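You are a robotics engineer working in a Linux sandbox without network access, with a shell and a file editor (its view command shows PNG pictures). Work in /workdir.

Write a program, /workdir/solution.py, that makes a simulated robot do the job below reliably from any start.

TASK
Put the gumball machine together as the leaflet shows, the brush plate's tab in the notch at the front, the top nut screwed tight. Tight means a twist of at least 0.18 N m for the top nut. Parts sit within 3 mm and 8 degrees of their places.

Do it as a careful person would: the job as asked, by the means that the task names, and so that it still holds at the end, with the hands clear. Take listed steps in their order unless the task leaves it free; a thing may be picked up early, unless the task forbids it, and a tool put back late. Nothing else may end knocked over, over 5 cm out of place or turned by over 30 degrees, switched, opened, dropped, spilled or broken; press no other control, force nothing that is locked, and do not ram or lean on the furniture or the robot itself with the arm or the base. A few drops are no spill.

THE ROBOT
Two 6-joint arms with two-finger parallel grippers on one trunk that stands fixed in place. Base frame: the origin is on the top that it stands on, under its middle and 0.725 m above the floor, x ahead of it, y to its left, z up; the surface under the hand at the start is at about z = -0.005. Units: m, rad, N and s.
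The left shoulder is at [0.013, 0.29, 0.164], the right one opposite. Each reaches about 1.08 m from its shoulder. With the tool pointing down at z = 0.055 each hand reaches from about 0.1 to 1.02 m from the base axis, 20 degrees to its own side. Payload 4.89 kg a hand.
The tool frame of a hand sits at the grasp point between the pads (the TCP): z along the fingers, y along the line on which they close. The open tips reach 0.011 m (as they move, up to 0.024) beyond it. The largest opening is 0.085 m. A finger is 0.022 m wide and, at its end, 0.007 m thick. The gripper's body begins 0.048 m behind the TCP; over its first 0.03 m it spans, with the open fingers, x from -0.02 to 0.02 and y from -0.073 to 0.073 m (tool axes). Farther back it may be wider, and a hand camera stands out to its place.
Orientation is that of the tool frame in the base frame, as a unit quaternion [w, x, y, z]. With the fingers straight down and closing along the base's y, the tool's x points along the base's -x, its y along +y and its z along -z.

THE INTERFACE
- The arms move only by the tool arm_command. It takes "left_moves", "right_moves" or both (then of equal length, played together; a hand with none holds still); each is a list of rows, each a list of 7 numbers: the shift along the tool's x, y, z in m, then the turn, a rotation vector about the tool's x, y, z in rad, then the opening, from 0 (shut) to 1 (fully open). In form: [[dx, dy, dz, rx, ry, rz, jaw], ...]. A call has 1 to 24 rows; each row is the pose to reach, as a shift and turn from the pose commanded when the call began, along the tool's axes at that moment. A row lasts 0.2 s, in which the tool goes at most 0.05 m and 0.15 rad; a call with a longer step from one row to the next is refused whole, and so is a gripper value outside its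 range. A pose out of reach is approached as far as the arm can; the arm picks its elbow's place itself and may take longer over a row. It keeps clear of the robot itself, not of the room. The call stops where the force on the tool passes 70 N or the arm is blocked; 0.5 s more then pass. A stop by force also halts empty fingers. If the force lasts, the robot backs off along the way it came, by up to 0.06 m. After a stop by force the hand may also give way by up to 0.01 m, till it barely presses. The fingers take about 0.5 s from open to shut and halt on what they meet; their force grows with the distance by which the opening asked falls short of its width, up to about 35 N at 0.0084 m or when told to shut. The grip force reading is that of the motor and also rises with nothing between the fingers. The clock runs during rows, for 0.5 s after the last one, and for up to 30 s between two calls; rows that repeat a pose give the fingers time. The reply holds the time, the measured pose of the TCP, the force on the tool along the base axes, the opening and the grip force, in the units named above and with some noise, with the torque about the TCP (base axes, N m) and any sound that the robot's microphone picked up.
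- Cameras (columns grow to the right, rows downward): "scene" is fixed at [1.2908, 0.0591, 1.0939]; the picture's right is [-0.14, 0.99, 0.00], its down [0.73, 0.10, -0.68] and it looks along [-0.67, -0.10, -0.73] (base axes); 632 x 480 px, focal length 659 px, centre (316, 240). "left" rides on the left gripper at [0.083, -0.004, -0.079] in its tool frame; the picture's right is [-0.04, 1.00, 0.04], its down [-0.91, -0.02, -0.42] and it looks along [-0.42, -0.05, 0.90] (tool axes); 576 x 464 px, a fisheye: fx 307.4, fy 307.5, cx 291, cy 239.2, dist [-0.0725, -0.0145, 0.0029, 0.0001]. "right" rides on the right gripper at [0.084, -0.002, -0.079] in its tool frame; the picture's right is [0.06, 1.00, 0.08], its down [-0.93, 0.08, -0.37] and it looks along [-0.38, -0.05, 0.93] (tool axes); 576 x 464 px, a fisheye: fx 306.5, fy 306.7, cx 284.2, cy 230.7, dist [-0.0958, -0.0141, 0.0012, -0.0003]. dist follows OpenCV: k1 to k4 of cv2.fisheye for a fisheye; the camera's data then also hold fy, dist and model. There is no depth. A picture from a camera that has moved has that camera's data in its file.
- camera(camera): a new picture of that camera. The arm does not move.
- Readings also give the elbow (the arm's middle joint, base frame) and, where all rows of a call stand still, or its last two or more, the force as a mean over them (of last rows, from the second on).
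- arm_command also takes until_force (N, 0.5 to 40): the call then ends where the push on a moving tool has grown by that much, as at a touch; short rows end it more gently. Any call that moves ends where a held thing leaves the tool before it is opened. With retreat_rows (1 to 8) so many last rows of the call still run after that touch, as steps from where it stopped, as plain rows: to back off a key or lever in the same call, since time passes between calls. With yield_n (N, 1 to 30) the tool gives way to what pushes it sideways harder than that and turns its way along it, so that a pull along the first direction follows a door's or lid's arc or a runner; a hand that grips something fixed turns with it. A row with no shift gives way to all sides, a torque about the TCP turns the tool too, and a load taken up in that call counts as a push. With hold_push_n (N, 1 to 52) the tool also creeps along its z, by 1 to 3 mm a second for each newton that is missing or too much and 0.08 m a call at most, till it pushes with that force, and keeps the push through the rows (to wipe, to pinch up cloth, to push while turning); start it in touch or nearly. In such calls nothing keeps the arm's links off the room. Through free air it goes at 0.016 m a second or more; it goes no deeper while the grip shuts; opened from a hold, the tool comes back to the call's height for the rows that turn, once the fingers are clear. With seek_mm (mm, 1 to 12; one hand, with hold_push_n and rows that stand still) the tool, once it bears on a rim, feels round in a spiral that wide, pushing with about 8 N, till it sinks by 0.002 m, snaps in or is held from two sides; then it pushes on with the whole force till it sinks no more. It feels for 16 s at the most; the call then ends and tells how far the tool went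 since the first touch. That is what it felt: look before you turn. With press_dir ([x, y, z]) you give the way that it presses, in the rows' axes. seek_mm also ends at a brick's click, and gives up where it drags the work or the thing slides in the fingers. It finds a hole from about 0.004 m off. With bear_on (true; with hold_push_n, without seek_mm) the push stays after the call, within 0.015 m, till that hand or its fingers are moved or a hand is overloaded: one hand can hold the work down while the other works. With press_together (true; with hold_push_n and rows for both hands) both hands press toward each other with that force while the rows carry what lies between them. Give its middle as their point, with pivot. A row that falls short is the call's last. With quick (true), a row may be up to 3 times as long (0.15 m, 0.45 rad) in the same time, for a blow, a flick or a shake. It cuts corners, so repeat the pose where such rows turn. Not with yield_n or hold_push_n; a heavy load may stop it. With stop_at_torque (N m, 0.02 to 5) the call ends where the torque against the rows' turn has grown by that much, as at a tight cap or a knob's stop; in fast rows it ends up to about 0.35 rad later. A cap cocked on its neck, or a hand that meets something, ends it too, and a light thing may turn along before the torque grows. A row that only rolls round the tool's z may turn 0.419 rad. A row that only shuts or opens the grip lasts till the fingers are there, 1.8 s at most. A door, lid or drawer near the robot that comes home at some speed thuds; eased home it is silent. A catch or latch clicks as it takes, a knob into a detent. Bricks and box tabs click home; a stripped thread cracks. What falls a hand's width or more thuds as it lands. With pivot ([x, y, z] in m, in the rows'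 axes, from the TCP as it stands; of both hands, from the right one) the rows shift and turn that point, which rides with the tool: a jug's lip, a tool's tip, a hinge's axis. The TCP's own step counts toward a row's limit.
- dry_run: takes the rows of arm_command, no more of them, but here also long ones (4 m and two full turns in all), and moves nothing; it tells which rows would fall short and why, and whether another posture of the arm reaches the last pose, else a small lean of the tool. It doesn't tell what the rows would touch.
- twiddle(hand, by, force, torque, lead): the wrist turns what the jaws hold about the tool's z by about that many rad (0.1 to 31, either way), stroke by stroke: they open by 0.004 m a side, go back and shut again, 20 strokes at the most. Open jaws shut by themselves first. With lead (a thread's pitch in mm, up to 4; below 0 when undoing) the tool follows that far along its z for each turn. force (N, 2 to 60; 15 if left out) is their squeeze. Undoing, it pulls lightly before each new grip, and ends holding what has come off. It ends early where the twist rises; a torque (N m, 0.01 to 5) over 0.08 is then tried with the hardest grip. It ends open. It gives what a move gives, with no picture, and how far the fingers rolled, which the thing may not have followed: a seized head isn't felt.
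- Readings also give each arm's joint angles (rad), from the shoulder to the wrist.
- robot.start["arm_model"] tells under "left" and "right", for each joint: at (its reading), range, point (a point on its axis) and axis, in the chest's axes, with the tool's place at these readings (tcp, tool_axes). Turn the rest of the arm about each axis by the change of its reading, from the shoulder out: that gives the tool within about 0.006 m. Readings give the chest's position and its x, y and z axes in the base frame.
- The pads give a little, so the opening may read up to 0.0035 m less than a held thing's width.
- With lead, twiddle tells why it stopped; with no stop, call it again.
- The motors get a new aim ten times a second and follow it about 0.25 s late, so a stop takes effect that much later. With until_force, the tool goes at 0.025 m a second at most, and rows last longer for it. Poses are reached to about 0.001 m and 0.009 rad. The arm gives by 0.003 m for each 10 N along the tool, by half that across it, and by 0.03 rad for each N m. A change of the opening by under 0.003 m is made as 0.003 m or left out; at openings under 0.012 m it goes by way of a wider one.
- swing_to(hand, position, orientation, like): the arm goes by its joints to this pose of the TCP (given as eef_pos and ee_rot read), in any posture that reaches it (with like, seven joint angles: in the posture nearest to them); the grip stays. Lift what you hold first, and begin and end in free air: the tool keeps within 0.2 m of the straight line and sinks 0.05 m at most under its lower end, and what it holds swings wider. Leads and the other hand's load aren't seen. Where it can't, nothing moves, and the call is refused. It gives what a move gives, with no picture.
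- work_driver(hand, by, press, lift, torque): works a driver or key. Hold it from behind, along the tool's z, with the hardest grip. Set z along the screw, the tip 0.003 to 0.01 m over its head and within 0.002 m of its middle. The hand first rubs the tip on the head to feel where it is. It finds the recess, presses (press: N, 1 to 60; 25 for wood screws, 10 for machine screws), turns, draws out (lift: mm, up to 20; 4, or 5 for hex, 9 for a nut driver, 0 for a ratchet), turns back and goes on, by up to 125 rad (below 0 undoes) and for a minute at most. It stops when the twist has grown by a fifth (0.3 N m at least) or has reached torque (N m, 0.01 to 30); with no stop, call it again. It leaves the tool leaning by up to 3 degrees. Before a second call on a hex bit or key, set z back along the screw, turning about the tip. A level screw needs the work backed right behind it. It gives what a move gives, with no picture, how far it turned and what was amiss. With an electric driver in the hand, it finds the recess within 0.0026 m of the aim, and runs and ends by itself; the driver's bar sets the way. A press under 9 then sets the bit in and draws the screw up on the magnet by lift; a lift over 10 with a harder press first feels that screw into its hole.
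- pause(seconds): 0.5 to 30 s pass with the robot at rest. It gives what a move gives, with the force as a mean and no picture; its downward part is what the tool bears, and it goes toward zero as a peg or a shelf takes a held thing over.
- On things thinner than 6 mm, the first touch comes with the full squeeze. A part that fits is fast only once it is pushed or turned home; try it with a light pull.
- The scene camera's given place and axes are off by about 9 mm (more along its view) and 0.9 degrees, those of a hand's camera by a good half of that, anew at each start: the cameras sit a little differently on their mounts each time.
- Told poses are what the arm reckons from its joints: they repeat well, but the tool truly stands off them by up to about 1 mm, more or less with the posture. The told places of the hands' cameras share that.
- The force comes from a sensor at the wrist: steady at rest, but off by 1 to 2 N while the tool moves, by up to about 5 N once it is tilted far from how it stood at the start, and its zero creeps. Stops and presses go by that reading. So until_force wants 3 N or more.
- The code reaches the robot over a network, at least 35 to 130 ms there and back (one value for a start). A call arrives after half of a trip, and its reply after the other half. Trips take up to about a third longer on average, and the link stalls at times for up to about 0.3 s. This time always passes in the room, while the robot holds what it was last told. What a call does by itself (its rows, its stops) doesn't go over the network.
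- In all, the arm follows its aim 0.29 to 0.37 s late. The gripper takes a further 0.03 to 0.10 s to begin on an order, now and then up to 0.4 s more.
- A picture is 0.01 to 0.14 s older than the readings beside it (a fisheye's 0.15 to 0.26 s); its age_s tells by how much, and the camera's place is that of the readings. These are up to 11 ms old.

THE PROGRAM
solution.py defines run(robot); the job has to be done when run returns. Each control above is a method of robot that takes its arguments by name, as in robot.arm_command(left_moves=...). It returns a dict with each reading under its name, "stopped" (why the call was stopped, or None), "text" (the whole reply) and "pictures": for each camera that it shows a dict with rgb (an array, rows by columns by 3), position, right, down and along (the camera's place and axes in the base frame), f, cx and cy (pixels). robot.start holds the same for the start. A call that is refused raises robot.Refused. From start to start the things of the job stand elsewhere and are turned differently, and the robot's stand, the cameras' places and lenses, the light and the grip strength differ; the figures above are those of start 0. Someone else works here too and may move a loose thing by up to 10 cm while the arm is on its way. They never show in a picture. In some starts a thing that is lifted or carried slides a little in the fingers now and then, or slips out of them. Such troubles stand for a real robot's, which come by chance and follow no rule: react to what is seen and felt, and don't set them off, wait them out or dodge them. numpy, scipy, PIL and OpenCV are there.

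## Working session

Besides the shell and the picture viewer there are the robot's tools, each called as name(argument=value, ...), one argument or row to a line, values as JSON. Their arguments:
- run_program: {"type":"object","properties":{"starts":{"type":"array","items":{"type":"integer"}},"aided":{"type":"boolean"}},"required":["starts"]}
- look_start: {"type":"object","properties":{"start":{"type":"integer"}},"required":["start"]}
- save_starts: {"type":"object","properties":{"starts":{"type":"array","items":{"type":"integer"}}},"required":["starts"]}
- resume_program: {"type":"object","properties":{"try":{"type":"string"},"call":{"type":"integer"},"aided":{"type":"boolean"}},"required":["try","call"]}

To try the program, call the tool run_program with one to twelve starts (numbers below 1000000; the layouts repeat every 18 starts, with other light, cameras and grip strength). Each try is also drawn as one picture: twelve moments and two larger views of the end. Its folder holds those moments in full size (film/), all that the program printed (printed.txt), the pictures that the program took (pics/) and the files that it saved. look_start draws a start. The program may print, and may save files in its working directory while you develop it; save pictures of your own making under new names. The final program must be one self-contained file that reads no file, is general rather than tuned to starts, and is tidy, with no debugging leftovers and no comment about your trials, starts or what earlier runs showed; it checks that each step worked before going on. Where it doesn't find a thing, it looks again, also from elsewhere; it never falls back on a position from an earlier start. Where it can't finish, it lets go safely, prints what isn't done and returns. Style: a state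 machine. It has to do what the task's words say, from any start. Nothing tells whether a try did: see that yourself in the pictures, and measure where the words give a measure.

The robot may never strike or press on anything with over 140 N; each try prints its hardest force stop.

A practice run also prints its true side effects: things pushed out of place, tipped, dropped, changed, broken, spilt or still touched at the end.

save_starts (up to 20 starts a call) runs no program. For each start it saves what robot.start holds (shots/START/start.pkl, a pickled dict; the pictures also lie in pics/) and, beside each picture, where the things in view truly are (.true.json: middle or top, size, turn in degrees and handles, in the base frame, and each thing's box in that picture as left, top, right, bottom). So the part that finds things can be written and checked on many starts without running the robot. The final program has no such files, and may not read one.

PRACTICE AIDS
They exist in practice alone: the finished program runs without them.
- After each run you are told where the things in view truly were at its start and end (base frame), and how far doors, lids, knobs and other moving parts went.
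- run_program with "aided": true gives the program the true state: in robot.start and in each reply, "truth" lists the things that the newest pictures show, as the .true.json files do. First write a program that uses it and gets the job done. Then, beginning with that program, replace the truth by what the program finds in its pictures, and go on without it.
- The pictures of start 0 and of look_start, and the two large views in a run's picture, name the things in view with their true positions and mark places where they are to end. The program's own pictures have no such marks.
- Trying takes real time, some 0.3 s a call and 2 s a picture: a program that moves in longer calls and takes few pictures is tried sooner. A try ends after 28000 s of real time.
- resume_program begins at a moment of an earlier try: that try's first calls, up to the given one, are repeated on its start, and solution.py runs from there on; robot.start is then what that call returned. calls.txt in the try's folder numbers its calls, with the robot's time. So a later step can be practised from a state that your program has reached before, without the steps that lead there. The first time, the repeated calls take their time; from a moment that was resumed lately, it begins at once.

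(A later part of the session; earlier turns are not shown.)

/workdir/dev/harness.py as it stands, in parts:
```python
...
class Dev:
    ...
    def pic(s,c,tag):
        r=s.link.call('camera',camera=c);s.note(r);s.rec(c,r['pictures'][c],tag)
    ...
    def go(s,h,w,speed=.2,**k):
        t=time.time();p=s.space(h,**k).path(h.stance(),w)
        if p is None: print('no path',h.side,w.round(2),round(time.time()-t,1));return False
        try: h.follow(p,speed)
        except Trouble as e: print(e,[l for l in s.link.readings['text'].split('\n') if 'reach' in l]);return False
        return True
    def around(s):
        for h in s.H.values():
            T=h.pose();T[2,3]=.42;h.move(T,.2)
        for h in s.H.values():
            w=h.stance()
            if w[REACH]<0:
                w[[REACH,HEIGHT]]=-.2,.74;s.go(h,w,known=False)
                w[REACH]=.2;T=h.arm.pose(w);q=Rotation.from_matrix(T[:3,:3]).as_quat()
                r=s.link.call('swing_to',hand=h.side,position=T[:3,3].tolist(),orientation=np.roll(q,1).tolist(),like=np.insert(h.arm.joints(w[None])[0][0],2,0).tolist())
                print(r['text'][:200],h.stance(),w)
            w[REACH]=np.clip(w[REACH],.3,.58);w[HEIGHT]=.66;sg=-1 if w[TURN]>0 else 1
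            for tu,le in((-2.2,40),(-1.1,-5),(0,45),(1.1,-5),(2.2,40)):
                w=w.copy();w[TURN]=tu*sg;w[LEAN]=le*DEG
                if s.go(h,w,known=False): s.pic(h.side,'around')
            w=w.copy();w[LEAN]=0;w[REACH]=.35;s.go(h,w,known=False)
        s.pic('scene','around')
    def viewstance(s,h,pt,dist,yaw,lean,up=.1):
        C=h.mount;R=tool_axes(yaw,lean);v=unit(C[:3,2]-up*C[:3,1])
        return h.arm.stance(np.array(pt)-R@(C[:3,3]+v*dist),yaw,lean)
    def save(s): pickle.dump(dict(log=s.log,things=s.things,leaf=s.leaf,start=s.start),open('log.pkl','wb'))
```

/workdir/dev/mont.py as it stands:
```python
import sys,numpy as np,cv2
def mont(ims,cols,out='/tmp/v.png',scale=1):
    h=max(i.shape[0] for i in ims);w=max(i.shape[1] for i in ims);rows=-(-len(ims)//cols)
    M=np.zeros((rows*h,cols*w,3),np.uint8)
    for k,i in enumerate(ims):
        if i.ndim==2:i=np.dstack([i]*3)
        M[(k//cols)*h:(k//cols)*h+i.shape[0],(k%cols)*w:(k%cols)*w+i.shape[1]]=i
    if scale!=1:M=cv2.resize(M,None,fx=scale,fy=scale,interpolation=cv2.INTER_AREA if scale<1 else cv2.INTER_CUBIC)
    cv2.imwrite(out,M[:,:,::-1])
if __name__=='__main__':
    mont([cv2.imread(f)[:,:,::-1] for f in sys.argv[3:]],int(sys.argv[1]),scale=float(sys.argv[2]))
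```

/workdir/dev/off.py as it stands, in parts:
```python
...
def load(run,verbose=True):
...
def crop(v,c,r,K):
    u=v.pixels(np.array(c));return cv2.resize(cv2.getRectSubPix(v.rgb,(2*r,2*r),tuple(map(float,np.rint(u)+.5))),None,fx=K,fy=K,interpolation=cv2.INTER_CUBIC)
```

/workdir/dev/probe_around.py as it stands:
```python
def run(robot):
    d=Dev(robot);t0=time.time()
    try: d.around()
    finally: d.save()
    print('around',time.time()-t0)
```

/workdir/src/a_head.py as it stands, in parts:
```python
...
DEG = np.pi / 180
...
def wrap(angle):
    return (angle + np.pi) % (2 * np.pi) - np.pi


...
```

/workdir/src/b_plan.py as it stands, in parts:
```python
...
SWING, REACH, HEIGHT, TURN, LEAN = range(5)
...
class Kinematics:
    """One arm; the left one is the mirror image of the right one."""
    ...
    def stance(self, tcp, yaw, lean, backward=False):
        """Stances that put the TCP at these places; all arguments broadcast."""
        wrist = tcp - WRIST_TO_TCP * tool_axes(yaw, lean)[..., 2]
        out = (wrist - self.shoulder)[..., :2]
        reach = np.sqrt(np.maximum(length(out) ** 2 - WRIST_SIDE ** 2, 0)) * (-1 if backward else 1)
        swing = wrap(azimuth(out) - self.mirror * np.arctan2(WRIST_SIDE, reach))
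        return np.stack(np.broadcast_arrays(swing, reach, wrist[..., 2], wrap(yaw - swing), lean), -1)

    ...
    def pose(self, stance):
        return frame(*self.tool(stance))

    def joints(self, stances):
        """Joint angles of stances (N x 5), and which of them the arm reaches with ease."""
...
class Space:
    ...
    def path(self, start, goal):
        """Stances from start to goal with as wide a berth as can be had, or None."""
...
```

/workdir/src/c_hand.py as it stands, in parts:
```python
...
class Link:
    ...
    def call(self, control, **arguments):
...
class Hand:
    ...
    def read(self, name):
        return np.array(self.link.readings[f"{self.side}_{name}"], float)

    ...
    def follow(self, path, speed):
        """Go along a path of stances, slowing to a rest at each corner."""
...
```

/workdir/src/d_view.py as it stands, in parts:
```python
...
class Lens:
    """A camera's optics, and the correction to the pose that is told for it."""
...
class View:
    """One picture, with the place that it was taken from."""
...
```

run_program(
  starts=[108,109,110,111,112,113,114,115,116],
  aided=true,
)

```text
start 108: the program ran to its end; ended at 49 s after 25 calls; force stops 0; side effects: none; picture: runs/009_start108/film.png
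truly, at the start (base frame, m): candy wheel middle [0.52, -0.192, 0.009], turned 179.0 degrees; brush plate middle [0.373, 0.004, 0.003], turned 74.0 degrees; rod sleeve middle [0.24, -0.238, 0.036], turned -81.0 degrees; gasket middle [0.639, -0.306, -0.001], turned -49.0 degrees; globe middle [0.166, 0.175, 0.053], turned -151.0 degrees; gumball machine lid middle [0.489, -0.347, 0.011], turned -23.0 degrees; top nut middle [0.21, -0.124, 0.007], turned 105.0 degrees; leaflet middle [0.356, -0.508, 0.123], turned 146.0 degrees; gumball machine base middle [0.324, -0.137, 0.111], turned -175.0 degrees
truly, at the end (base frame, m): candy wheel middle [0.52, -0.192, 0.009], turned 179.0 degrees; brush plate middle [0.373, 0.004, 0.003], turned 74.0 degrees; rod sleeve middle [0.24, -0.238, 0.036], turned -81.0 degrees; gasket middle [0.639, -0.306, -0.001], turned -49.0 degrees; globe middle [0.166, 0.175, 0.053], turned -151.0 degrees; gumball machine lid middle [0.489, -0.347, 0.011], turned -23.0 degrees; top nut middle [0.21, -0.124, 0.007], turned 105.0 degrees; leaflet middle [0.356, -0.508, 0.123], turned 146.0 degrees
around 38.687089681625366

start 109: the program ran to its end; ended at 49 s after 25 calls; force stops 0; side effects: none; picture: runs/009_start109/film.png
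truly, at the start (base frame, m): candy wheel middle [0.226, -0.279, 0.009], turned 146.0 degrees; brush plate middle [0.273, -0.051, 0.004], turned 157.0 degrees; rod sleeve middle [0.496, -0.221, 0.037], turned 144.0 degrees; gasket middle [0.762, -0.349, -0.001], turned 98.0 degrees; globe middle [0.175, 0.133, 0.056], turned 65.0 degrees; gumball machine lid middle [0.462, -0.427, 0.011], turned 150.0 degrees; top nut middle [0.147, -0.052, 0.007], turned 162.0 degrees; leaflet middle [0.338, -0.6, 0.118], turned 130.0 degrees; gumball machine base middle [0.345, -0.166, 0.116], turned 121.0 degrees
truly, at the end (base frame, m): candy wheel middle [0.226, -0.279, 0.009], turned 146.0 degrees; brush plate middle [0.273, -0.051, 0.004], turned 157.0 degrees; rod sleeve middle [0.496, -0.221, 0.037], turned 144.0 degrees; gasket middle [0.762, -0.349, -0.001], turned 98.0 degrees; globe middle [0.175, 0.133, 0.056], turned 65.0 degrees; gumball machine lid middle [0.462, -0.427, 0.011], turned 150.0 degrees; top nut middle [0.147, -0.052, 0.007], turned 162.0 degrees; leaflet middle [0.338, -0.6, 0.118], turned 130.0 degrees
around 40.234050035476685

start 110: the program ran to its end; ended at 51 s after 25 calls; force stops 0; side effects: none; picture: runs/009_start110/film.png
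truly, at the start (base frame, m): candy wheel middle [0.556, -0.26, 0.014], turned 133.0 degrees; brush plate middle [0.311, -0.02, 0.008], turned -138.0 degrees; rod sleeve middle [0.516, -0.037, 0.043], turned -104.0 degrees; gasket middle [0.782, -0.4, 0.003], turned 8.0 degrees; globe middle [0.165, 0.069, 0.062], turned -151.0 degrees; gumball machine lid middle [0.503, -0.401, 0.016], turned 33.0 degrees; top nut middle [0.267, -0.283, 0.012], turned -42.0 degrees; leaflet middle [0.361, -0.572, 0.131], turned 146.0 degrees; gumball machine base middle [0.381, -0.187, 0.124], turned 163.0 degrees
truly, at the end (base frame, m): candy wheel middle [0.556, -0.26, 0.014], turned 133.0 degrees; brush plate middle [0.311, -0.02, 0.008], turned -138.0 degrees; rod sleeve middle [0.516, -0.037, 0.043], turned -104.0 degrees; gasket middle [0.782, -0.4, 0.003], turned 8.0 degrees; globe middle [0.165, 0.069, 0.062], turned -151.0 degrees; gumball machine lid middle [0.503, -0.401, 0.016], turned 33.0 degrees; top nut middle [0.267, -0.283, 0.012], turned -42.0 degrees; leaflet middle [0.361, -0.572, 0.131], turned 146.0 degrees
around 40.577816009521484

start 111: the program ran to its end; ended at 47 s after 25 calls; force stops 0; side effects: none; picture: runs/009_start111/film.png
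truly, at the start (base frame, m): candy wheel middle [0.448, -0.024, 0.009], turned 105.0 degrees; brush plate middle [0.268, -0.093, 0.004], turned 116.0 degrees; rod sleeve middle [0.361, -0.319, 0.036], turned 82.0 degrees; gasket middle [0.667, -0.366, -0.001], turned -10.0 degrees; globe middle [0.151, 0.087, 0.054], turned 31.0 degrees; gumball machine lid middle [0.563, -0.269, 0.011], turned 130.0 degrees; top nut middle [0.141, -0.203, 0.007], turned -49.0 degrees; leaflet middle [0.329, -0.608, 0.121], turned 141.0 degrees; gumball machine base middle [0.366, -0.188, 0.112], turned 162.0 degrees
truly, at the end (base frame, m): candy wheel middle [0.448, -0.024, 0.009], turned 105.0 degrees; brush plate middle [0.268, -0.093, 0.004], turned 116.0 degrees; rod sleeve middle [0.361, -0.319, 0.036], turned 82.0 degrees; gasket middle [0.667, -0.366, -0.001], turned -10.0 degrees; globe middle [0.151, 0.087, 0.054], turned 31.0 degrees; gumball machine lid middle [0.563, -0.269, 0.011], turned 130.0 degrees; top nut middle [0.141, -0.203, 0.007], turned -49.0 degrees; leaflet middle [0.329, -0.608, 0.121], turned 141.0 degrees
around 36.767813205718994

start 112: the program ran to its end; ended at 50 s after 25 calls; force stops 0; side effects: none; picture: runs/009_start112/film.png
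truly, at the start (base frame, m): candy wheel middle [0.716, -0.394, 0.008], turned -66.0 degrees; brush plate middle [0.785, -0.167, 0.003], turned -48.0 degrees; rod sleeve middle [0.495, -0.259, 0.036], turned -133.0 degrees; gasket middle [0.699, -0.649, -0.002], turned 154.0 degrees; globe middle [0.542, 0.045, 0.054], turned -3.0 degrees; gumball machine lid middle [0.555, -0.48, 0.01], turned -31.0 degrees; top nut middle [0.689, -0.059, 0.006], turned 88.0 degrees; gumball machine base middle [0.63, -0.251, 0.113], turned 41.0 degrees; thumb nut middle [0.503, 0.286, 0.007], turned -40.0 degrees; scrap tray middle [0.707, 0.275, 0.007], turned 116.0 degrees
truly, at the end (base frame, m): candy wheel middle [0.716, -0.394, 0.008], turned -66.0 degrees; brush plate middle [0.785, -0.167, 0.003], turned -48.0 degrees; rod sleeve middle [0.495, -0.259, 0.036], turned -133.0 degrees; gasket middle [0.699, -0.649, -0.002], turned 154.0 degrees; globe middle [0.542, 0.045, 0.054], turned -3.0 degrees; gumball machine lid middle [0.555, -0.48, 0.01], turned -31.0 degrees; top nut middle [0.689, -0.059, 0.006], turned 88.0 degrees; leaflet middle [0.271, -0.487, 0.124], turned 79.0 degrees; gumball machine base middle [0.63, -0.251, 0.113], turned 41.0 degrees
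around 40.27730631828308

start 113: the program ran to its end; ended at 50 s after 25 calls; force stops 0; side effects: none; picture: runs/009_start113/film.png
truly, at the start (base frame, m): candy wheel middle [0.668, -0.478, 0.012], turned 141.0 degrees; brush plate middle [0.293, -0.071, 0.007], turned 40.0 degrees; rod sleeve middle [0.536, 0.017, 0.038], turned 91.0 degrees; gasket middle [0.685, -0.123, 0.002], turned -39.0 degrees; globe middle [0.151, 0.11, 0.056], turned 91.0 degrees; gumball machine lid middle [0.537, -0.339, 0.014], turned 11.0 degrees; top nut middle [0.251, -0.171, 0.01], turned 138.0 degrees; leaflet middle [0.376, -0.553, 0.137], turned 146.0 degrees; gumball machine base middle [0.393, -0.158, 0.111], turned 164.0 degrees
truly, at the end (base frame, m): candy wheel middle [0.668, -0.478, 0.012], turned 141.0 degrees; brush plate middle [0.293, -0.071, 0.007], turned 40.0 degrees; rod sleeve middle [0.536, 0.017, 0.038], turned 91.0 degrees; gasket middle [0.685, -0.123, 0.002], turned -39.0 degrees; globe middle [0.151, 0.11, 0.056], turned 91.0 degrees; gumball machine lid middle [0.537, -0.339, 0.014], turned 11.0 degrees; top nut middle [0.251, -0.171, 0.01], turned 138.0 degrees; leaflet middle [0.376, -0.553, 0.137], turned 146.0 degrees
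around 38.79719018936157

start 114: the program ran to its end; ended at 48 s after 25 calls; force stops 0; side effects: none; picture: runs/009_start114/film.png
truly, at the start (base frame, m): candy wheel middle [0.766, -0.24, 0.008], turned 168.0 degrees; brush plate middle [0.643, 0.028, 0.003], turned -16.0 degrees; rod sleeve middle [0.778, -0.092, 0.034], turned 170.0 degrees; gasket middle [0.573, -0.559, -0.002], turned 88.0 degrees; globe middle [0.666, 0.158, 0.052], turned -12.0 degrees; gumball machine lid middle [0.606, -0.377, 0.01], turned 14.0 degrees; top nut middle [0.443, -0.095, 0.006], turned 174.0 degrees; leaflet middle [0.291, -0.401, 0.123], turned 91.0 degrees; thumb nut middle [0.512, 0.372, 0.008], turned -56.0 degrees; scrap tray middle [0.664, 0.387, 0.006], turned 75.0 degrees; gumball machine base middle [0.623, -0.177, 0.108], turned 103.0 degrees; thumb nut middle [0.523, 0.438, 0.008], turned 44.0 degrees; thumb nut middle [0.531, 0.502, 0.008], turned -18.0 degrees
truly, at the end (base frame, m): candy wheel middle [0.766, -0.24, 0.008], turned 168.0 degrees; brush plate middle [0.643, 0.028, 0.003], turned -16.0 degrees; rod sleeve middle [0.778, -0.092, 0.034], turned 170.0 degrees; gasket middle [0.573, -0.559, -0.002], turned 88.0 degrees; globe middle [0.666, 0.158, 0.052], turned -12.0 degrees; gumball machine lid middle [0.606, -0.377, 0.01], turned 14.0 degrees; top nut middle [0.443, -0.095, 0.006], turned 174.0 degrees; leaflet middle [0.291, -0.401, 0.123], turned 91.0 degrees; thumb nut middle [0.512, 0.372, 0.008], turned -56.0 degrees
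around 38.423235177993774

start 115: the program ran to its end; ended at 50 s after 25 calls; force stops 0; side effects: none; picture: runs/009_start115/film.png
truly, at the start (base frame, m): candy wheel middle [0.471, 0.114, 0.008], turned -160.0 degrees; brush plate middle [0.107, 0.06, 0.003], turned -89.0 degrees; rod sleeve middle [0.38, -0.009, 0.034], turned -150.0 degrees; gasket middle [-0.02, -0.168, -0.002], turned -37.0 degrees; globe middle [0.569, 0.221, 0.051], turned -57.0 degrees; gumball machine lid middle [0.207, 0.298, 0.01], turned 108.0 degrees; top nut middle [0.388, 0.221, 0.006], turned -72.0 degrees; thumb nut middle [0.528, 0.587, 0.008], turned -75.0 degrees; thumb nut middle [0.573, 0.626, 0.008], turned -80.0 degrees; scrap tray middle [0.639, 0.536, 0.007], turned 38.0 degrees; thumb nut middle [0.631, 0.674, 0.008], turned -95.0 degrees
truly, at the end (base frame, m): candy wheel middle [0.471, 0.114, 0.008], turned -160.0 degrees; brush plate middle [0.107, 0.06, 0.003], turned -89.0 degrees; rod sleeve middle [0.38, -0.009, 0.034], turned -150.0 degrees; gasket middle [-0.02, -0.168, -0.002], turned -37.0 degrees; globe middle [0.569, 0.221, 0.051], turned -57.0 degrees; gumball machine lid middle [0.207, 0.298, 0.01], turned 108.0 degrees; top nut middle [0.388, 0.221, 0.006], turned -72.0 degrees; thumb nut middle [0.528, 0.587, 0.008], turned -75.0 degrees
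around 38.38241696357727

start 116: the program crashed; ended at 2 s after 1 calls; force stops 0; side effects: none; picture: runs/009_start116/film.png
truly, at the start (base frame, m): candy wheel middle [0.16, 0.651, 0.004], turned -121.0 degrees; brush plate middle [0.198, 0.315, -0.001], turned -176.0 degrees; rod sleeve middle [0.257, 0.852, 0.031], turned -130.0 degrees; gasket middle [0.159, 0.846, -0.006], turned -106.0 degrees; globe middle [0.158, 0.148, 0.049], turned -172.0 degrees; gumball machine lid middle [0.34, 0.686, 0.006], turned 154.0 degrees; top nut middle [0.342, 0.241, 0.002], turned 68.0 degrees; thumb nut middle [0.404, -0.049, 0.004], turned 157.0 degrees; thumb nut middle [0.415, -0.099, 0.004], turned -180.0 degrees; thumb nut middle [0.406, -0.164, 0.004], turned 179.0 degrees; scrap tray middle [0.241, -0.058, 0.004], turned -83.0 degrees; leaflet middle [0.593, -0.246, 0.122], turned -91.0 degrees; leaflet middle [0.568, 0.791, 0.122], turned -104.0 degrees
truly, at the end (base frame, m): candy wheel middle [0.16, 0.651, 0.004], turned -121.0 degrees; brush plate middle [0.198, 0.315, -0.001], turned -176.0 degrees; rod sleeve middle [0.257, 0.852, 0.031], turned -130.0 degrees; gasket middle [0.159, 0.846, -0.006], turned -106.0 degrees; globe middle [0.158, 0.148, 0.049], turned -172.0 degrees; gumball machine lid middle [0.34, 0.686, 0.006], turned 154.0 degrees; top nut middle [0.342, 0.241, 0.002], turned 68.0 degrees; thumb nut middle [0.404, -0.049, 0.004], turned 157.0 degrees; thumb nut middle [0.415, -0.099, 0.004], turned -180.0 degrees; thumb nut middle [0.406, -0.164, 0.004], turned 179.0 degrees; scrap tray middle [0.241, -0.058, 0.004], turned -83.0 degrees; leaflet middle [0.593, -0.246, 0.122], turned -91.0 degrees
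Traceback (most recent call last):
  File "solution.py", line 514, in run
    try: d.around()
         ~~~~~~~~^^
  File "solution.py", line 494, in around
    T=h.pose();T[2,3]=.42;h.move(T,.2)
                          ~~~~~~^^^^^^
  File "solution.py", line 425, in move
    return self.play(poses + [goal] * rest, **options)
           ~~~~~~~~~^^^^^^^^^^^^^^^^^^^^^^^^^^^^^^^^^^
  File "solution.py", line 415, in play
    raise Trouble(f"the {self.side} arm fell short")
<run_path>.Trouble: the left arm fell short
```

```bash
cd /workdir; cat runs/009_start116/calls.txt | cut -c1-600; cat > /tmp/a.py <<'E'
import pickle,numpy as np
for n in (8,26,44,62):
    s=pickle.load(open(f'shots/{n}/start.pkl','rb'))
    print(n,s['left_eef_pos'],s['left_joint angles'],s['left_elbow'],s['right_eef_pos'],s['right_joint angles'])
print(s['arm_model']['left']['range'])
E
python3 /tmp/a.py
```

```text
1 1.6 s arm_command
8 [0.2017, 0.7443, 0.3229] [2.372, -1.55, 0.0, 1.543, -0.005, 1.571, 2.372] [0.3599, 0.7208, 0.1731] [0.3863, 0.0469, 0.3434] [0.724, 0.145, 0.0, 1.424, 1.569, 1.573, 0.724]
26 [0.2053, 1.0072, 0.2366] [2.037, -1.51, 0.0, 0.764, -0.744, 1.571, 2.037] [0.2439, 0.8019, 0.19] [0.388, 0.0231, 0.3381] [0.689, 0.099, 0.0, 1.489, 1.59, 1.573, 0.688]
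44 [0.3469, 0.8466, 0.2567] [-1.243, 0.035, 0.0, 1.768, 1.803, 1.571, -1.243] [0.0712, 0.432, 0.5889] [0.475, 0.0057, 0.2985] [0.571, 0.211, 0.0, 1.461, 1.672, 1.569, 0.571]
62 [0.2059, 1.0095, 0.2358] [2.037, -1.504, 0.0, 0.752, -0.754, 1.571, 2.037] [0.2439, 0.8019, 0.1921] [0.4735, 0.0313, 0.3003] [0.607, 0.253, 0.0, 1.403, 1.656, 1.571, 0.609]
[[-2.96706, 2.96706], [-1.65806, 1.95477], [0.0, 0.0], [0.03491, 2.86234], [-1.15192, 4.76475], [-2.96706, 2.96706], [-3.05433, 3.05433]]
```

View /workdir/runs/009_start116/film.png

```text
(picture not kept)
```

```bash
cd /workdir; cat > /tmp/a.py <<'E'
exec(open('/workdir/dev/off.py').read())
D=pickle.load(open('runs/009_start116/log.pkl','rb'));s=D['start']
print(s['left_eef_pos'],s['left_joint angles'],s['left_elbow'],s['left_ee_rot'])
print(s['arm_model']['left'])
K=Kinematics('left',s)
for z in (s['left_eef_pos'][2],.3,.35,.42):
    w=K.stance(np.array([*s['left_eef_pos'][:2],z]),0.,0.,True);print(w,K.joints(w[None]))
import glob
for f in sorted(glob.glob('shots/*/start.pkl'),key=lambda f:int(f.split('/')[1])):
    s=pickle.load(open(f,'rb'));n=int(f.split('/')[1]);o=[]
    for h in('left','right'):
        K=Kinematics(h,s);q=np.delete(s[h+'_joint angles'],2)
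        w=min((K.stance(np.array(s[h+'_eef_pos']),0.,0.,b) for b in(0,1)),key=lambda w:abs(wrap(K.mirror*w[0]-q[0])));o+=[w[:3].round(2)]
    print(n,n%18,*o)
E
python3 /tmp/a.py
```

```text
[0.2059, 1.0085, 0.2361] [2.037, -1.506, 0.0, 0.756, -0.75, 1.573, 2.037] [0.244, 0.8019, 0.191] [0.001, 0.0, 1.0, 0.0]
{'at': [2.03628, -1.50657, 0.0, 0.7559, -0.75032, 1.57202, 2.03662], 'range': [[-2.96706, 2.96706], [-1.65806, 1.95477], [0.0, 0.0], [0.03491, 2.86234], [-1.15192, 4.76475], [-2.96706, 2.96706], [-3.05433, 3.05433]], 'point': [[0.06, 0.42, 0.0], [-0.0633, 0.4819, 0.0], [-0.0633, 0.4819, 0.0], [0.2441, 0.8021, 0.0273], [0.3641, 1.041, 0.314], [0.2507, 1.0981, 0.314], [0.2059, 1.0086, 0.214]], 'axis': [[0.0, 0.0, -1.0], [0.8936, -0.4489, 0.0], [0.0, 0.0, 0.0], [0.8936, -0.4489, 0.0], [-0.8936, 0.4489, 0.0], [-0.4489, -0.8936, 0.0002], [-0.0009, 0.0007, 1.0]], 'slides': [False, False, False, False, False, False, False], 'tcp': [0.206, 1.0085, 0.072], 'tool_axes': [[-1.0, -0.0002, -0.0009], [-0.0002, 1.0, -0.0007], [0.0009, -0.0007, -1.0]]}
[-2.037  -0.5911  0.4781  2.037   0.    ] (array([[ 2.037 , -1.5072,  0.7579, -0.7493,  1.5708,  2.037 ]]), array([ True]))
[-2.037  -0.5911  0.542   2.037   0.    ] (array([[ 2.037 , -1.3281,  0.5376, -0.7905,  1.5708,  2.037 ]]), array([ True]))
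[-2.037  -0.5911  0.592   2.037   0.    ] (array([[ 2.037 , -1.1128,  0.2009, -0.9119,  1.5708,  2.037 ]]), array([False]))
[-2.037  -0.5911  0.662   2.037   0.    ] (array([[ 2.037 , -0.9465,  0.    , -0.9465,  1.5708,  2.037 ]]), array([False]))
0 0 [-0.35  0.67  0.54] [-0.43  0.34  0.51]
1 1 [-0.5   0.64  0.56] [-0.47  0.37  0.51]
2 2 [-0.47  0.63  0.6 ] [-0.54  0.52  0.54]
3 3 [-0.44  0.61  0.5 ] [-0.54  0.42  0.61]
4 4 [-0.44  0.62  0.61] [0.01 0.59 0.51]
5 5 [-0.52  0.56  0.54] [-0.46  0.4   0.6 ]
6 6 [-0.29  0.54  0.51] [-0.12  0.54  0.51]
7 7 [0.38 0.5  0.56] [0.01 0.59 0.51]
8 8 [-2.37 -0.33  0.56] [0.72 0.55 0.59]
9 9 [-0.63  0.61  0.53] [-0.8   0.38  0.52]
10 10 [-0.3   0.55  0.58] [-0.32  0.39  0.59]
11 11 [-0.36  0.58  0.52] [0.01 0.59 0.52]
12 12 [1.27 0.43 0.55] [0.64 0.61 0.53]
13 13 [-0.23  0.52  0.59] [-0.04  0.49  0.51]
14 14 [-0.56  0.67  0.55] [-0.72  0.41  0.54]
15 15 [1.55 0.51 0.62] [0.75 0.56 0.55]
16 16 [0.22 0.54 0.6 ] [0.37 0.58 0.59]
17 17 [-0.39  0.59  0.55] [-0.43  0.4   0.61]
18 0 [-0.48  0.68  0.51] [-0.48  0.45  0.56]
19 1 [-0.46  0.63  0.58] [-0.64  0.46  0.54]
22 4 [-0.42  0.61  0.58] [0.01 0.59 0.51]
25 7 [0.41 0.45 0.54] [0.01 0.59 0.51]
26 8 [-2.04 -0.59  0.48] [0.69 0.53 0.58]
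30 12 [1.28 0.42 0.53] [0.69 0.64 0.55]
32 14 [-0.73  0.56  0.54] [-0.79  0.43  0.52]
33 15 [1.54 0.51 0.52] [0.68 0.53 0.58]
34 16 [0.27 0.58 0.56] [0.32 0.56 0.54]
43 7 [0.47 0.42 0.57] [0.01 0.59 0.51]
44 8 [1.24 0.5  0.5 ] [0.57 0.58 0.54]
48 12 [1.27 0.54 0.54] [0.57 0.58 0.58]
51 15 [1.54 0.51 0.59] [0.69 0.64 0.54]
52 16 [0.36 0.56 0.52] [0.31 0.55 0.58]
61 7 [0.45 0.39 0.56] [0.01 0.59 0.51]
62 8 [-2.04 -0.59  0.48] [0.61 0.6  0.54]
66 12 [1.28 0.42 0.58] [0.6  0.59 0.55]
69 15 [1.55 0.51 0.55] [0.74 0.56 0.53]
70 16 [0.43 0.51 0.57] [0.34 0.57 0.53]
1000 10 [-0.36  0.62  0.52] [-0.1   0.39  0.61]
```

```bash
cd /workdir; python3 - <<'E'
s=open('dev/harness.py').read()
a=s.index('    def around(s):');b=s.index('    def viewstance')
s=s[:a]+'''    def around(s):
        for h in s.H.values():
            w=h.stance();g=w.copy();g[HEIGHT]=.66;u=np.linspace(w,g,12);u=u[h.arm.joints(u)[1]]
            g[REACH]=np.clip(w[REACH],.3,.58) if w[REACH]>0 else -.22
            h.follow([w,*u[-1:],g],.2)
        for h in s.H.values():
            w=h.stance();sg=-1 if w[TURN]>0 else 1
            for tu,le in((-2.2,40),(-1.1,-5),(0,45),(1.1,-5),(2.2,40)):
                w=w.copy();w[TURN]=tu*sg;w[LEAN]=le*DEG
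                if s.go(h,w,known=False): s.pic(h.side,'around')
            w=w.copy();w[LEAN]=0
            if w[REACH]<0:
                w[[REACH,HEIGHT]]=-.2,.74;s.go(h,w,known=False)
                w[REACH]=.2;T=h.arm.pose(w);q=Rotation.from_matrix(T[:3,:3]).as_quat()
                r=s.link.call('swing_to',hand=h.side,position=T[:3,3].tolist(),orientation=np.roll(q,1).tolist(),like=np.insert(h.arm.joints(w[None])[0][0],2,0).tolist())
                print(r['text'][:200],h.stance(),w)
            else:
                w[REACH]=.35;s.go(h,w,known=False)
        s.pic('scene','around')
'''+s[b:]
open('dev/harness.py','w').write(s)
E
cat src/a_head.py src/b_plan.py src/c_hand.py dev/harness.py dev/probe_around.py > solution.py
```

```text
(no output)
```

run_program(
  starts=[116,117,118,119,120,121,122,123,124,125,8],
  aided=true,
)

```text
start 116: the program ran to its end; ended at 56 s after 26 calls; force stops 0; side effects: none; picture: runs/010_start116/film.png
truly, at the start (base frame, m): candy wheel middle [0.16, 0.651, 0.004], turned -121.0 degrees; brush plate middle [0.198, 0.315, -0.001], turned -176.0 degrees; rod sleeve middle [0.257, 0.852, 0.031], turned -130.0 degrees; gasket middle [0.159, 0.846, -0.006], turned -106.0 degrees; globe middle [0.158, 0.148, 0.049], turned -172.0 degrees; gumball machine lid middle [0.34, 0.686, 0.006], turned 154.0 degrees; top nut middle [0.342, 0.241, 0.002], turned 68.0 degrees; thumb nut middle [0.404, -0.049, 0.004], turned 157.0 degrees; thumb nut middle [0.415, -0.099, 0.004], turned -180.0 degrees; thumb nut middle [0.406, -0.164, 0.004], turned 179.0 degrees; scrap tray middle [0.241, -0.058, 0.004], turned -83.0 degrees; leaflet middle [0.593, -0.246, 0.122], turned -91.0 degrees;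 leaflet middle [0.568, 0.791, 0.122], turned -104.0 degrees
truly, at the end (base frame, m): candy wheel middle [0.16, 0.651, 0.004], turned -121.0 degrees; brush plate middle [0.198, 0.315, -0.001], turned -176.0 degrees; rod sleeve middle [0.257, 0.852, 0.031], turned -130.0 degrees; gasket middle [0.159, 0.846, -0.006], turned -106.0 degrees; globe middle [0.158, 0.148, 0.049], turned -172.0 degrees; gumball machine lid middle [0.34, 0.686, 0.006], turned 154.0 degrees; top nut middle [0.342, 0.241, 0.002], turned 68.0 degrees; scrap tray middle [0.241, -0.058, 0.004], turned -83.0 degrees; thumb nut middle [0.404, -0.049, 0.004], turned 157.0 degrees; thumb nut middle [0.415, -0.099, 0.004], turned -180.0 degrees; thumb nut middle [0.406, -0.164, 0.004], turned 179.0 degrees
time: 32.6
left_eef_pos: [-0.1503, 0.3014, 0.498]
left_ee_rot: [-0.001, 0.854, -0.521, -0.001]
left_force: [0.1, 0.1, 0.2]
left_moment: [0.01, 0.02, 0.01]
left_width: 0.0851
left_grasp_force: 0.0
left [-2.03615259  0.20088432  0.73999909 -2.20102342 -0.00274792] [-2.03681126  0.2         0.74       -2.2         0.        ]
around 45.40534234046936

start 117: the program ran to its end; ended at 50 s after 25 calls; force stops 0; side effects: none; picture: runs/010_start117/film.png
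truly, at the start (base frame, m): candy wheel middle [0.321, -0.019, 0.006], turned -38.0 degrees; brush plate middle [0.539, -0.081, 0.0], turned 128.0 degrees; rod sleeve middle [0.531, -0.504, 0.035], turned 107.0 degrees; gasket middle [0.701, -0.483, -0.005], turned 106.0 degrees; globe middle [0.203, 0.046, 0.054], turned 154.0 degrees; gumball machine lid middle [0.552, -0.335, 0.008], turned -60.0 degrees; top nut middle [0.26, -0.27, 0.004], turned 37.0 degrees; leaflet middle [0.394, -0.552, 0.118], turned 133.0 degrees; gumball machine base middle [0.408, -0.214, 0.115], turned 140.0 degrees
truly, at the end (base frame, m): candy wheel middle [0.321, -0.019, 0.006], turned -38.0 degrees; brush plate middle [0.539, -0.081, 0.0], turned 128.0 degrees; rod sleeve middle [0.531, -0.504, 0.035], turned 107.0 degrees; gasket middle [0.701, -0.483, -0.005], turned 106.0 degrees; globe middle [0.203, 0.046, 0.054], turned 154.0 degrees; gumball machine lid middle [0.552, -0.335, 0.008], turned -60.0 degrees; top nut middle [0.26, -0.27, 0.004], turned 37.0 degrees; leaflet middle [0.394, -0.552, 0.118], turned 133.0 degrees
around 41.992804288864136

start 118: the program ran to its end; ended at 52 s after 25 calls; force stops 0; side effects: none; picture: runs/010_start118/film.png
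truly, at the start (base frame, m): candy wheel middle [0.824, -0.325, 0.015], turned -128.0 degrees; brush plate middle [0.696, 0.003, 0.009], turned -176.0 degrees; rod sleeve middle [0.416, -0.477, 0.045], turned -154.0 degrees; gasket middle [0.637, -0.533, 0.004], turned -130.0 degrees; globe middle [0.738, 0.166, 0.065], turned 2.0 degrees; gumball machine lid middle [0.581, -0.351, 0.017], turned -46.0 degrees; top nut middle [0.466, 0.051, 0.013], turned -118.0 degrees; gumball machine base middle [0.623, -0.164, 0.129], turned 32.0 degrees; leaflet middle [0.274, -0.419, 0.135], turned 86.0 degrees; scrap tray middle [0.66, 0.365, 0.012], turned 94.0 degrees; thumb nut middle [0.502, 0.376, 0.013], turned -6.0 degrees
truly, at the end (base frame, m): candy wheel middle [0.824, -0.325, 0.015], turned -128.0 degrees; brush plate middle [0.696, 0.003, 0.009], turned -176.0 degrees; rod sleeve middle [0.416, -0.477, 0.045], turned -154.0 degrees; gasket middle [0.637, -0.533, 0.004], turned -130.0 degrees; globe middle [0.738, 0.166, 0.065], turned 2.0 degrees; gumball machine lid middle [0.581, -0.351, 0.017], turned -46.0 degrees; top nut middle [0.466, 0.051, 0.013], turned -118.0 degrees; leaflet middle [0.274, -0.419, 0.135], turned 86.0 degrees
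around 39.20936989784241

start 119: the program ran to its end; ended at 54 s after 25 calls; force stops 0; side effects: none; picture: runs/010_start119/film.png
truly, at the start (base frame, m): candy wheel middle [0.785, -0.389, 0.013], turned 82.0 degrees; brush plate middle [0.716, -0.132, 0.007], turned 140.0 degrees; rod sleeve middle [0.678, -0.449, 0.041], turned -48.0 degrees; gasket middle [0.583, -0.579, 0.002], turned -88.0 degrees; globe middle [0.623, 0.093, 0.06], turned 6.0 degrees; gumball machine lid middle [0.539, -0.447, 0.015], turned 3.0 degrees; top nut middle [0.619, -0.14, 0.011], turned 78.0 degrees; gumball machine base middle [0.598, -0.25, 0.121], turned 89.0 degrees; thumb nut middle [0.502, 0.285, 0.012], turned 11.0 degrees; scrap tray middle [0.679, 0.296, 0.011], turned 81.0 degrees; thumb nut middle [0.493, 0.355, 0.012], turned 18.0 degrees; leaflet middle [0.288, -0.438, 0.133], turned 94.0 degrees; thumb nut middle [0.512, 0.404, 0.012], turned -36.0 degrees
truly, at the end (base frame, m): candy wheel middle [0.785, -0.389, 0.013], turned 82.0 degrees; brush plate middle [0.716, -0.132, 0.007], turned 140.0 degrees; rod sleeve middle [0.678, -0.449, 0.041], turned -48.0 degrees; gasket middle [0.583, -0.579, 0.002], turned -88.0 degrees; globe middle [0.623, 0.093, 0.06], turned 6.0 degrees; gumball machine lid middle [0.539, -0.447, 0.015], turned 3.0 degrees; top nut middle [0.619, -0.14, 0.011], turned 78.0 degrees; leaflet middle [0.288, -0.438, 0.133], turned 94.0 degrees; gumball machine base middle [0.598, -0.25, 0.121], turned 89.0 degrees; thumb nut middle [0.502, 0.285, 0.012], turned 11.0 degrees
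around 44.13880109786987

start 120: the program ran to its end; ended at 51 s after 25 calls; force stops 0; side effects: none; picture: runs/010_start120/film.png
truly, at the start (base frame, m): candy wheel middle [0.253, 0.481, 0.013], turned 106.0 degrees; brush plate middle [0.22, 0.116, 0.008], turned -93.0 degrees; rod sleeve middle [0.359, 0.407, 0.04], turned 86.0 degrees; gasket middle [0.245, 0.655, 0.003], turned -143.0 degrees; globe middle [0.198, -0.024, 0.057], turned 178.0 degrees; gumball machine lid middle [0.42, 0.256, 0.015], turned 175.0 degrees; top nut middle [0.318, 0.195, 0.011], turned -151.0 degrees; leaflet middle [0.562, 0.599, 0.141], turned -85.0 degrees; gumball machine base middle [0.274, 0.303, 0.114], turned -79.0 degrees; thumb nut middle [0.411, -0.24, 0.012], turned 148.0 degrees
truly, at the end (base frame, m): candy wheel middle [0.253, 0.481, 0.013], turned 106.0 degrees; brush plate middle [0.22, 0.116, 0.008], turned -93.0 degrees; rod sleeve middle [0.359, 0.407, 0.04], turned 86.0 degrees; gasket middle [0.245, 0.655, 0.003], turned -143.0 degrees; globe middle [0.198, -0.024, 0.057], turned 178.0 degrees; gumball machine lid middle [0.42, 0.256, 0.015], turned 175.0 degrees; top nut middle [0.318, 0.195, 0.011], turned -151.0 degrees; leaflet middle [0.562, 0.599, 0.141], turned -85.0 degrees; scrap tray middle [0.231, -0.268, 0.012], turned -97.0 degrees
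around 42.17317461967468

start 121: the program ran to its end; ended at 53 s after 25 calls; force stops 0; side effects: none; picture: runs/010_start121/film.png
truly, at the start (base frame, m): candy wheel middle [0.84, -0.054, 0.011], turned -133.0 degrees; brush plate middle [0.806, 0.057, 0.006], turned -89.0 degrees; rod sleeve middle [0.821, -0.338, 0.037], turned 127.0 degrees; gasket middle [0.727, -0.432, 0.001], turned 24.0 degrees; globe middle [0.634, 0.244, 0.055], turned 49.0 degrees; gumball machine lid middle [0.613, -0.284, 0.013], turned -1.0 degrees; top nut middle [0.642, 0.066, 0.009], turned 135.0 degrees; leaflet middle [0.403, -0.401, 0.132], turned 92.0 degrees; scrap tray middle [0.653, 0.456, 0.009], turned 71.0 degrees; thumb nut middle [0.438, 0.446, 0.011], turned 8.0 degrees; thumb nut middle [0.449, 0.501, 0.011], turned -36.0 degrees; gumball machine base middle [0.653, -0.077, 0.111], turned 82.0 degrees; thumb nut middle [0.435, 0.571, 0.011], turned -33.0 degrees
truly, at the end (base frame, m): candy wheel middle [0.84, -0.054, 0.011], turned -133.0 degrees; brush plate middle [0.806, 0.057, 0.006], turned -89.0 degrees; rod sleeve middle [0.821, -0.338, 0.037], turned 127.0 degrees; gasket middle [0.727, -0.432, 0.001], turned 24.0 degrees; globe middle [0.634, 0.244, 0.055], turned 49.0 degrees; gumball machine lid middle [0.613, -0.284, 0.013], turned -1.0 degrees; top nut middle [0.642, 0.066, 0.009], turned 135.0 degrees; leaflet middle [0.403, -0.401, 0.132], turned 92.0 degrees
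around 43.6372230052948

start 122: the program ran to its end; ended at 51 s after 25 calls; force stops 0; side effects: none; picture: runs/010_start122/film.png
truly, at the start (base frame, m): candy wheel middle [0.132, -0.277, 0.008], turned 150.0 degrees; brush plate middle [0.231, -0.104, 0.002], turned 4.0 degrees; rod sleeve middle [0.258, -0.392, 0.037], turned 134.0 degrees; gasket middle [0.413, -0.405, -0.003], turned 110.0 degrees; globe middle [0.175, 0.106, 0.056], turned 54.0 degrees; gumball machine lid middle [0.565, -0.251, 0.01], turned -44.0 degrees; top nut middle [0.149, -0.125, 0.006], turned 37.0 degrees; leaflet middle [0.272, -0.649, 0.132], turned 132.0 degrees; gumball machine base middle [0.321, -0.209, 0.118], turned 130.0 degrees
truly, at the end (base frame, m): candy wheel middle [0.132, -0.277, 0.008], turned 150.0 degrees; brush plate middle [0.231, -0.104, 0.002], turned 4.0 degrees; rod sleeve middle [0.258, -0.392, 0.037], turned 134.0 degrees; gasket middle [0.413, -0.405, -0.003], turned 110.0 degrees; globe middle [0.175, 0.106, 0.056], turned 54.0 degrees; gumball machine lid middle [0.565, -0.251, 0.01], turned -44.0 degrees; top nut middle [0.149, -0.125, 0.006], turned 37.0 degrees; leaflet middle [0.272, -0.649, 0.132], turned 132.0 degrees
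around 43.28379511833191

start 123: the program ran to its end; ended at 50 s after 25 calls; force stops 0; side effects: none; picture: runs/010_start123/film.png
truly, at the start (base frame, m): candy wheel middle [0.435, 0.321, 0.011], turned -13.0 degrees; brush plate middle [0.187, 0.288, 0.005], turned -14.0 degrees; rod sleeve middle [0.295, 0.557, 0.04], turned 67.0 degrees; gasket middle [0.397, 0.773, 0.0], turned -30.0 degrees; globe middle [0.282, 0.103, 0.059], turned -64.0 degrees; gumball machine lid middle [0.451, 0.548, 0.013], turned 163.0 degrees; top nut middle [0.424, 0.236, 0.009], turned 136.0 degrees; thumb nut middle [0.417, -0.15, 0.009], turned -151.0 degrees; scrap tray middle [0.279, -0.144, 0.008], turned -100.0 degrees; thumb nut middle [0.398, -0.195, 0.009], turned -155.0 degrees
truly, at the end (base frame, m): candy wheel middle [0.435, 0.321, 0.011], turned -13.0 degrees; brush plate middle [0.187, 0.288, 0.005], turned -14.0 degrees; rod sleeve middle [0.295, 0.557, 0.04], turned 67.0 degrees; gasket middle [0.397, 0.773, 0.0], turned -30.0 degrees; globe middle [0.282, 0.103, 0.059], turned -64.0 degrees; gumball machine lid middle [0.451, 0.548, 0.013], turned 163.0 degrees; top nut middle [0.424, 0.236, 0.009], turned 136.0 degrees; scrap tray middle [0.279, -0.144, 0.008], turned -100.0 degrees; thumb nut middle [0.417, -0.15, 0.009], turned -151.0 degrees
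around 42.317224979400635

start 124: the program ran to its end; ended at 51 s after 25 calls; force stops 0; side effects: none; picture: runs/010_start124/film.png
truly, at the start (base frame, m): candy wheel middle [0.376, -0.098, 0.009], turned -7.0 degrees; brush plate middle [0.398, 0.164, 0.004], turned 96.0 degrees; rod sleeve middle [0.367, -0.206, 0.035], turned 161.0 degrees; gasket middle [0.037, -0.227, 0.0], turned -45.0 degrees; globe middle [0.446, 0.365, 0.052], turned 10.0 degrees; gumball machine lid middle [0.136, -0.067, 0.011], turned -130.0 degrees; top nut middle [0.294, 0.284, 0.008], turned -19.0 degrees; scrap tray middle [0.608, 0.502, 0.009], turned 51.0 degrees; thumb nut middle [0.533, 0.607, 0.009], turned -83.0 degrees; thumb nut middle [0.492, 0.564, 0.009], turned -38.0 degrees; thumb nut middle [0.571, 0.662, 0.009], turned -35.0 degrees; gumball machine base middle [0.275, 0.063, 0.108], turned 24.0 degrees; clamp plate middle [0.647, 0.735, 0.003], turned 50.0 degrees; leaflet middle [0.483, 0.833, 0.132], turned 50.0 degrees
truly, at the end (base frame, m): candy wheel middle [0.376, -0.098, 0.009], turned -7.0 degrees; brush plate middle [0.398, 0.164, 0.004], turned 96.0 degrees; rod sleeve middle [0.367, -0.206, 0.035], turned 161.0 degrees; gasket middle [0.037, -0.227, 0.0], turned -45.0 degrees; globe middle [0.446, 0.365, 0.052], turned 10.0 degrees; gumball machine lid middle [0.136, -0.067, 0.011], turned -130.0 degrees; top nut middle [0.294, 0.284, 0.008], turned -19.0 degrees; thumb nut middle [0.492, 0.564, 0.009], turned -38.0 degrees; gumball machine base middle [0.275, 0.063, 0.108], turned 24.0 degrees
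around 41.8460853099823

start 125: the program ran to its end; ended at 52 s after 25 calls; force stops 0; side effects: none; picture: runs/010_start125/film.png
truly, at the start (base frame, m): candy wheel middle [0.595, -0.124, 0.01], turned 39.0 degrees; brush plate middle [0.726, -0.482, 0.005], turned 22.0 degrees; rod sleeve middle [0.789, -0.344, 0.037], turned -48.0 degrees; gasket middle [0.581, -0.643, 0.0], turned 141.0 degrees; globe middle [0.738, 0.021, 0.055], turned 100.0 degrees; gumball machine lid middle [0.563, -0.411, 0.012], turned -4.0 degrees; top nut middle [0.47, -0.192, 0.008], turned 87.0 degrees; leaflet middle [0.3, -0.435, 0.121], turned 93.0 degrees; gumball machine base middle [0.616, -0.273, 0.112], turned 140.0 degrees; thumb nut middle [0.509, 0.271, 0.01], turned -10.0 degrees; scrap tray middle [0.698, 0.272, 0.008], turned 81.0 degrees
truly, at the end (base frame, m): candy wheel middle [0.595, -0.124, 0.01], turned 39.0 degrees; brush plate middle [0.726, -0.482, 0.005], turned 22.0 degrees; rod sleeve middle [0.789, -0.344, 0.037], turned -48.0 degrees; gasket middle [0.581, -0.643, 0.0], turned 141.0 degrees; globe middle [0.738, 0.021, 0.055], turned 100.0 degrees; gumball machine lid middle [0.563, -0.411, 0.012], turned -4.0 degrees; top nut middle [0.47, -0.192, 0.008], turned 87.0 degrees; leaflet middle [0.3, -0.435, 0.121], turned 93.0 degrees; gumball machine base middle [0.616, -0.273, 0.112], turned 140.0 degrees
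around 39.85902690887451

start 8: the program ran to its end; ended at 54 s after 26 calls; force stops 0; side effects: none; picture: runs/010_start8/film.png
truly, at the start (base frame, m): candy wheel middle [0.16, 0.651, 0.004], turned -121.0 degrees; brush plate middle [0.198, 0.315, -0.001], turned -176.0 degrees; gasket middle [0.159, 0.846, -0.006], turned -106.0 degrees; globe middle [0.158, 0.148, 0.049], turned -172.0 degrees; gumball machine lid middle [0.34, 0.686, 0.006], turned 154.0 degrees; top nut middle [0.342, 0.241, 0.002], turned 68.0 degrees; thumb nut middle [0.404, -0.049, 0.004], turned 157.0 degrees; thumb nut middle [0.415, -0.099, 0.004], turned -180.0 degrees; scrap tray middle [0.241, -0.058, 0.004], turned -83.0 degrees; thumb nut middle [0.406, -0.164, 0.004], turned 179.0 degrees; gumball machine base middle [0.258, 0.476, 0.107], turned -112.0 degrees; leaflet middle [0.568, 0.791, 0.122], turned -104.0 degrees; leaflet middle [0.593, -0.246, 0.122], turned -91.0 degrees
truly, at the end (base frame, m): candy wheel middle [0.16, 0.651, 0.004], turned -121.0 degrees; brush plate middle [0.198, 0.315, -0.001], turned -176.0 degrees; rod sleeve middle [0.257, 0.852, 0.031], turned -130.0 degrees; gasket middle [0.159, 0.846, -0.006], turned -106.0 degrees; globe middle [0.158, 0.148, 0.049], turned -172.0 degrees; gumball machine lid middle [0.34, 0.686, 0.006], turned 154.0 degrees; top nut middle [0.342, 0.241, 0.002], turned 68.0 degrees; scrap tray middle [0.241, -0.058, 0.004], turned -83.0 degrees; thumb nut middle [0.404, -0.049, 0.004], turned 157.0 degrees; thumb nut middle [0.415, -0.099, 0.004], turned -180.0 degrees
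time: 30.9
left_eef_pos: [-0.1775, 0.3771, 0.498]
left_ee_rot: [-0.001, 0.755, -0.655, 0.0]
left_force: [0.5, 0.4, -0.3]
left_moment: [-0.06, 0.11, 0.0]
left_width: 0.0851
left_grasp_force: 0.1
left_j [-2.37297342e+00  2.00739736e-01  7.39999792e-01 -2.19780969e+00
 -1.31124624e-03] [-2.37185711  0.2         0.74       -2.2         0.        ]
around 43.98556137084961
```

```bash
cd /workdir; rm -rf runs/009_start116; cat dev/cam0.py | head -40; cat >> dev/off.py <<'E'
def cached(run):
    """load with calibration cached"""
    d=glob.glob(f'/workdir/runs/{run}*/log.pkl')[0];f=d.replace('log.pkl','cal.pkl')
    if not os.path.exists(f):
        D=load(run);pickle.dump({c:l.correction for c,l in D['lens'].items()},open(f,'wb'));return D
    D=pickle.load(open(d,'rb'));D['lens']={c:Lens(p) for c,p in D['start']['pictures'].items()}
    for c,m in pickle.load(open(f,'rb')).items(): D['lens'][c].correction=m
    D['V']=[View(p,D['lens'][p['cam']]) for p in D['log']];return D
E
cat > /tmp/a.py <<'E'
exec(open('/workdir/dev/off.py').read())
D=cached('006');E=cached('008')
g=D['things']['globe']['centre']
ims=[crop(D['V'][i],g,110,2.3) for i in (34,36,37,38,39)]+[crop(D['V'][28],D['things']['brush plate']['centre'],110,2.3)]
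mont(ims,3)
E
python3 /tmp/a.py
```

```text
import numpy as np,cv2
def proj(p,X):
    R=np.c_[p['right'],p['down'],p['along']];c=(np.asarray(X)-p['position'])@R
    if 'dist' not in p: return np.stack([p['cx']+p['f']*c[...,0]/c[...,2],p['cy']+p['f']*c[...,1]/c[...,2]],-1)
    r=np.hypot(c[...,0],c[...,1])+1e-12;t=np.arctan2(r,c[...,2]);k=p['dist'];t2=t*t
    d=t*(1+t2*(k[0]+t2*(k[1]+t2*(k[2]+t2*k[3]))))/r
    return np.stack([p['cx']+p['f']*d*c[...,0],p['cy']+p['fy']*d*c[...,1]],-1)
def plane(p,O,U,V,ur,vr,res=.25,gamma=1,grid=10,pr=None):
    u=np.arange(ur[0],ur[1],res);v=np.arange(vr[1],vr[0],-res);uu,vv=np.meshgrid(u,v)
    X=np.array(O)+uu[...,None]*1e-3*np.array(U)+vv[...,None]*1e-3*np.array(V)
    px=(pr(X) if pr else proj(p,X)).astype(np.float32);im=cv2.remap(p['rgb'],px[...,0],px[...,1],cv2.INTER_CUBIC)
    im=(255*(im/255.)**gamma).astype(np.uint8);o=im.copy()
    for a in range(int(np.ceil(ur[0]/grid))*grid,int(ur[1]),grid):
        x=int((a-ur[0])/res);cv2.line(o,(x,0),(x,im.shape[0]),(0,255,255),1);cv2.putText(im,str(a),(x+1,12),0,.38,(255,0,255));cv2.putText(o,str(a),(x+1,12),0,.38,(255,0,255))
    for a in range(int(np.ceil(vr[0]/grid))*grid,int(vr[1]),grid):
        y=int((vr[1]-a)/res);cv2.line(o,(0,y),(im.shape[1],y),(0,255,255),1);cv2.putText(im,str(a),(0,y-1),0,.38,(255,0,255));cv2.putText(o,str(a),(0,y-1),0,.38,(255,0,255))
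    return cv2.addWeighted(im,.7,o,.3,0)
left 3643 0.525 [ 0.2921 -0.5893 -3.886 ] [0.2269 0.3323 0.3304]
right 4927 0.6875 [ 0.9294 -2.6567 -0.6076] [-0.1377  0.2799 -0.4336]
left 3645 0.775 [ 3.2103  1.6954 -5.3117] [-0.0313  0.0136  0.4562]
right 3705 0.65 [ 3.1735  5.9426 -2.3432] [-0.6645 -0.2406  0.2617]
```

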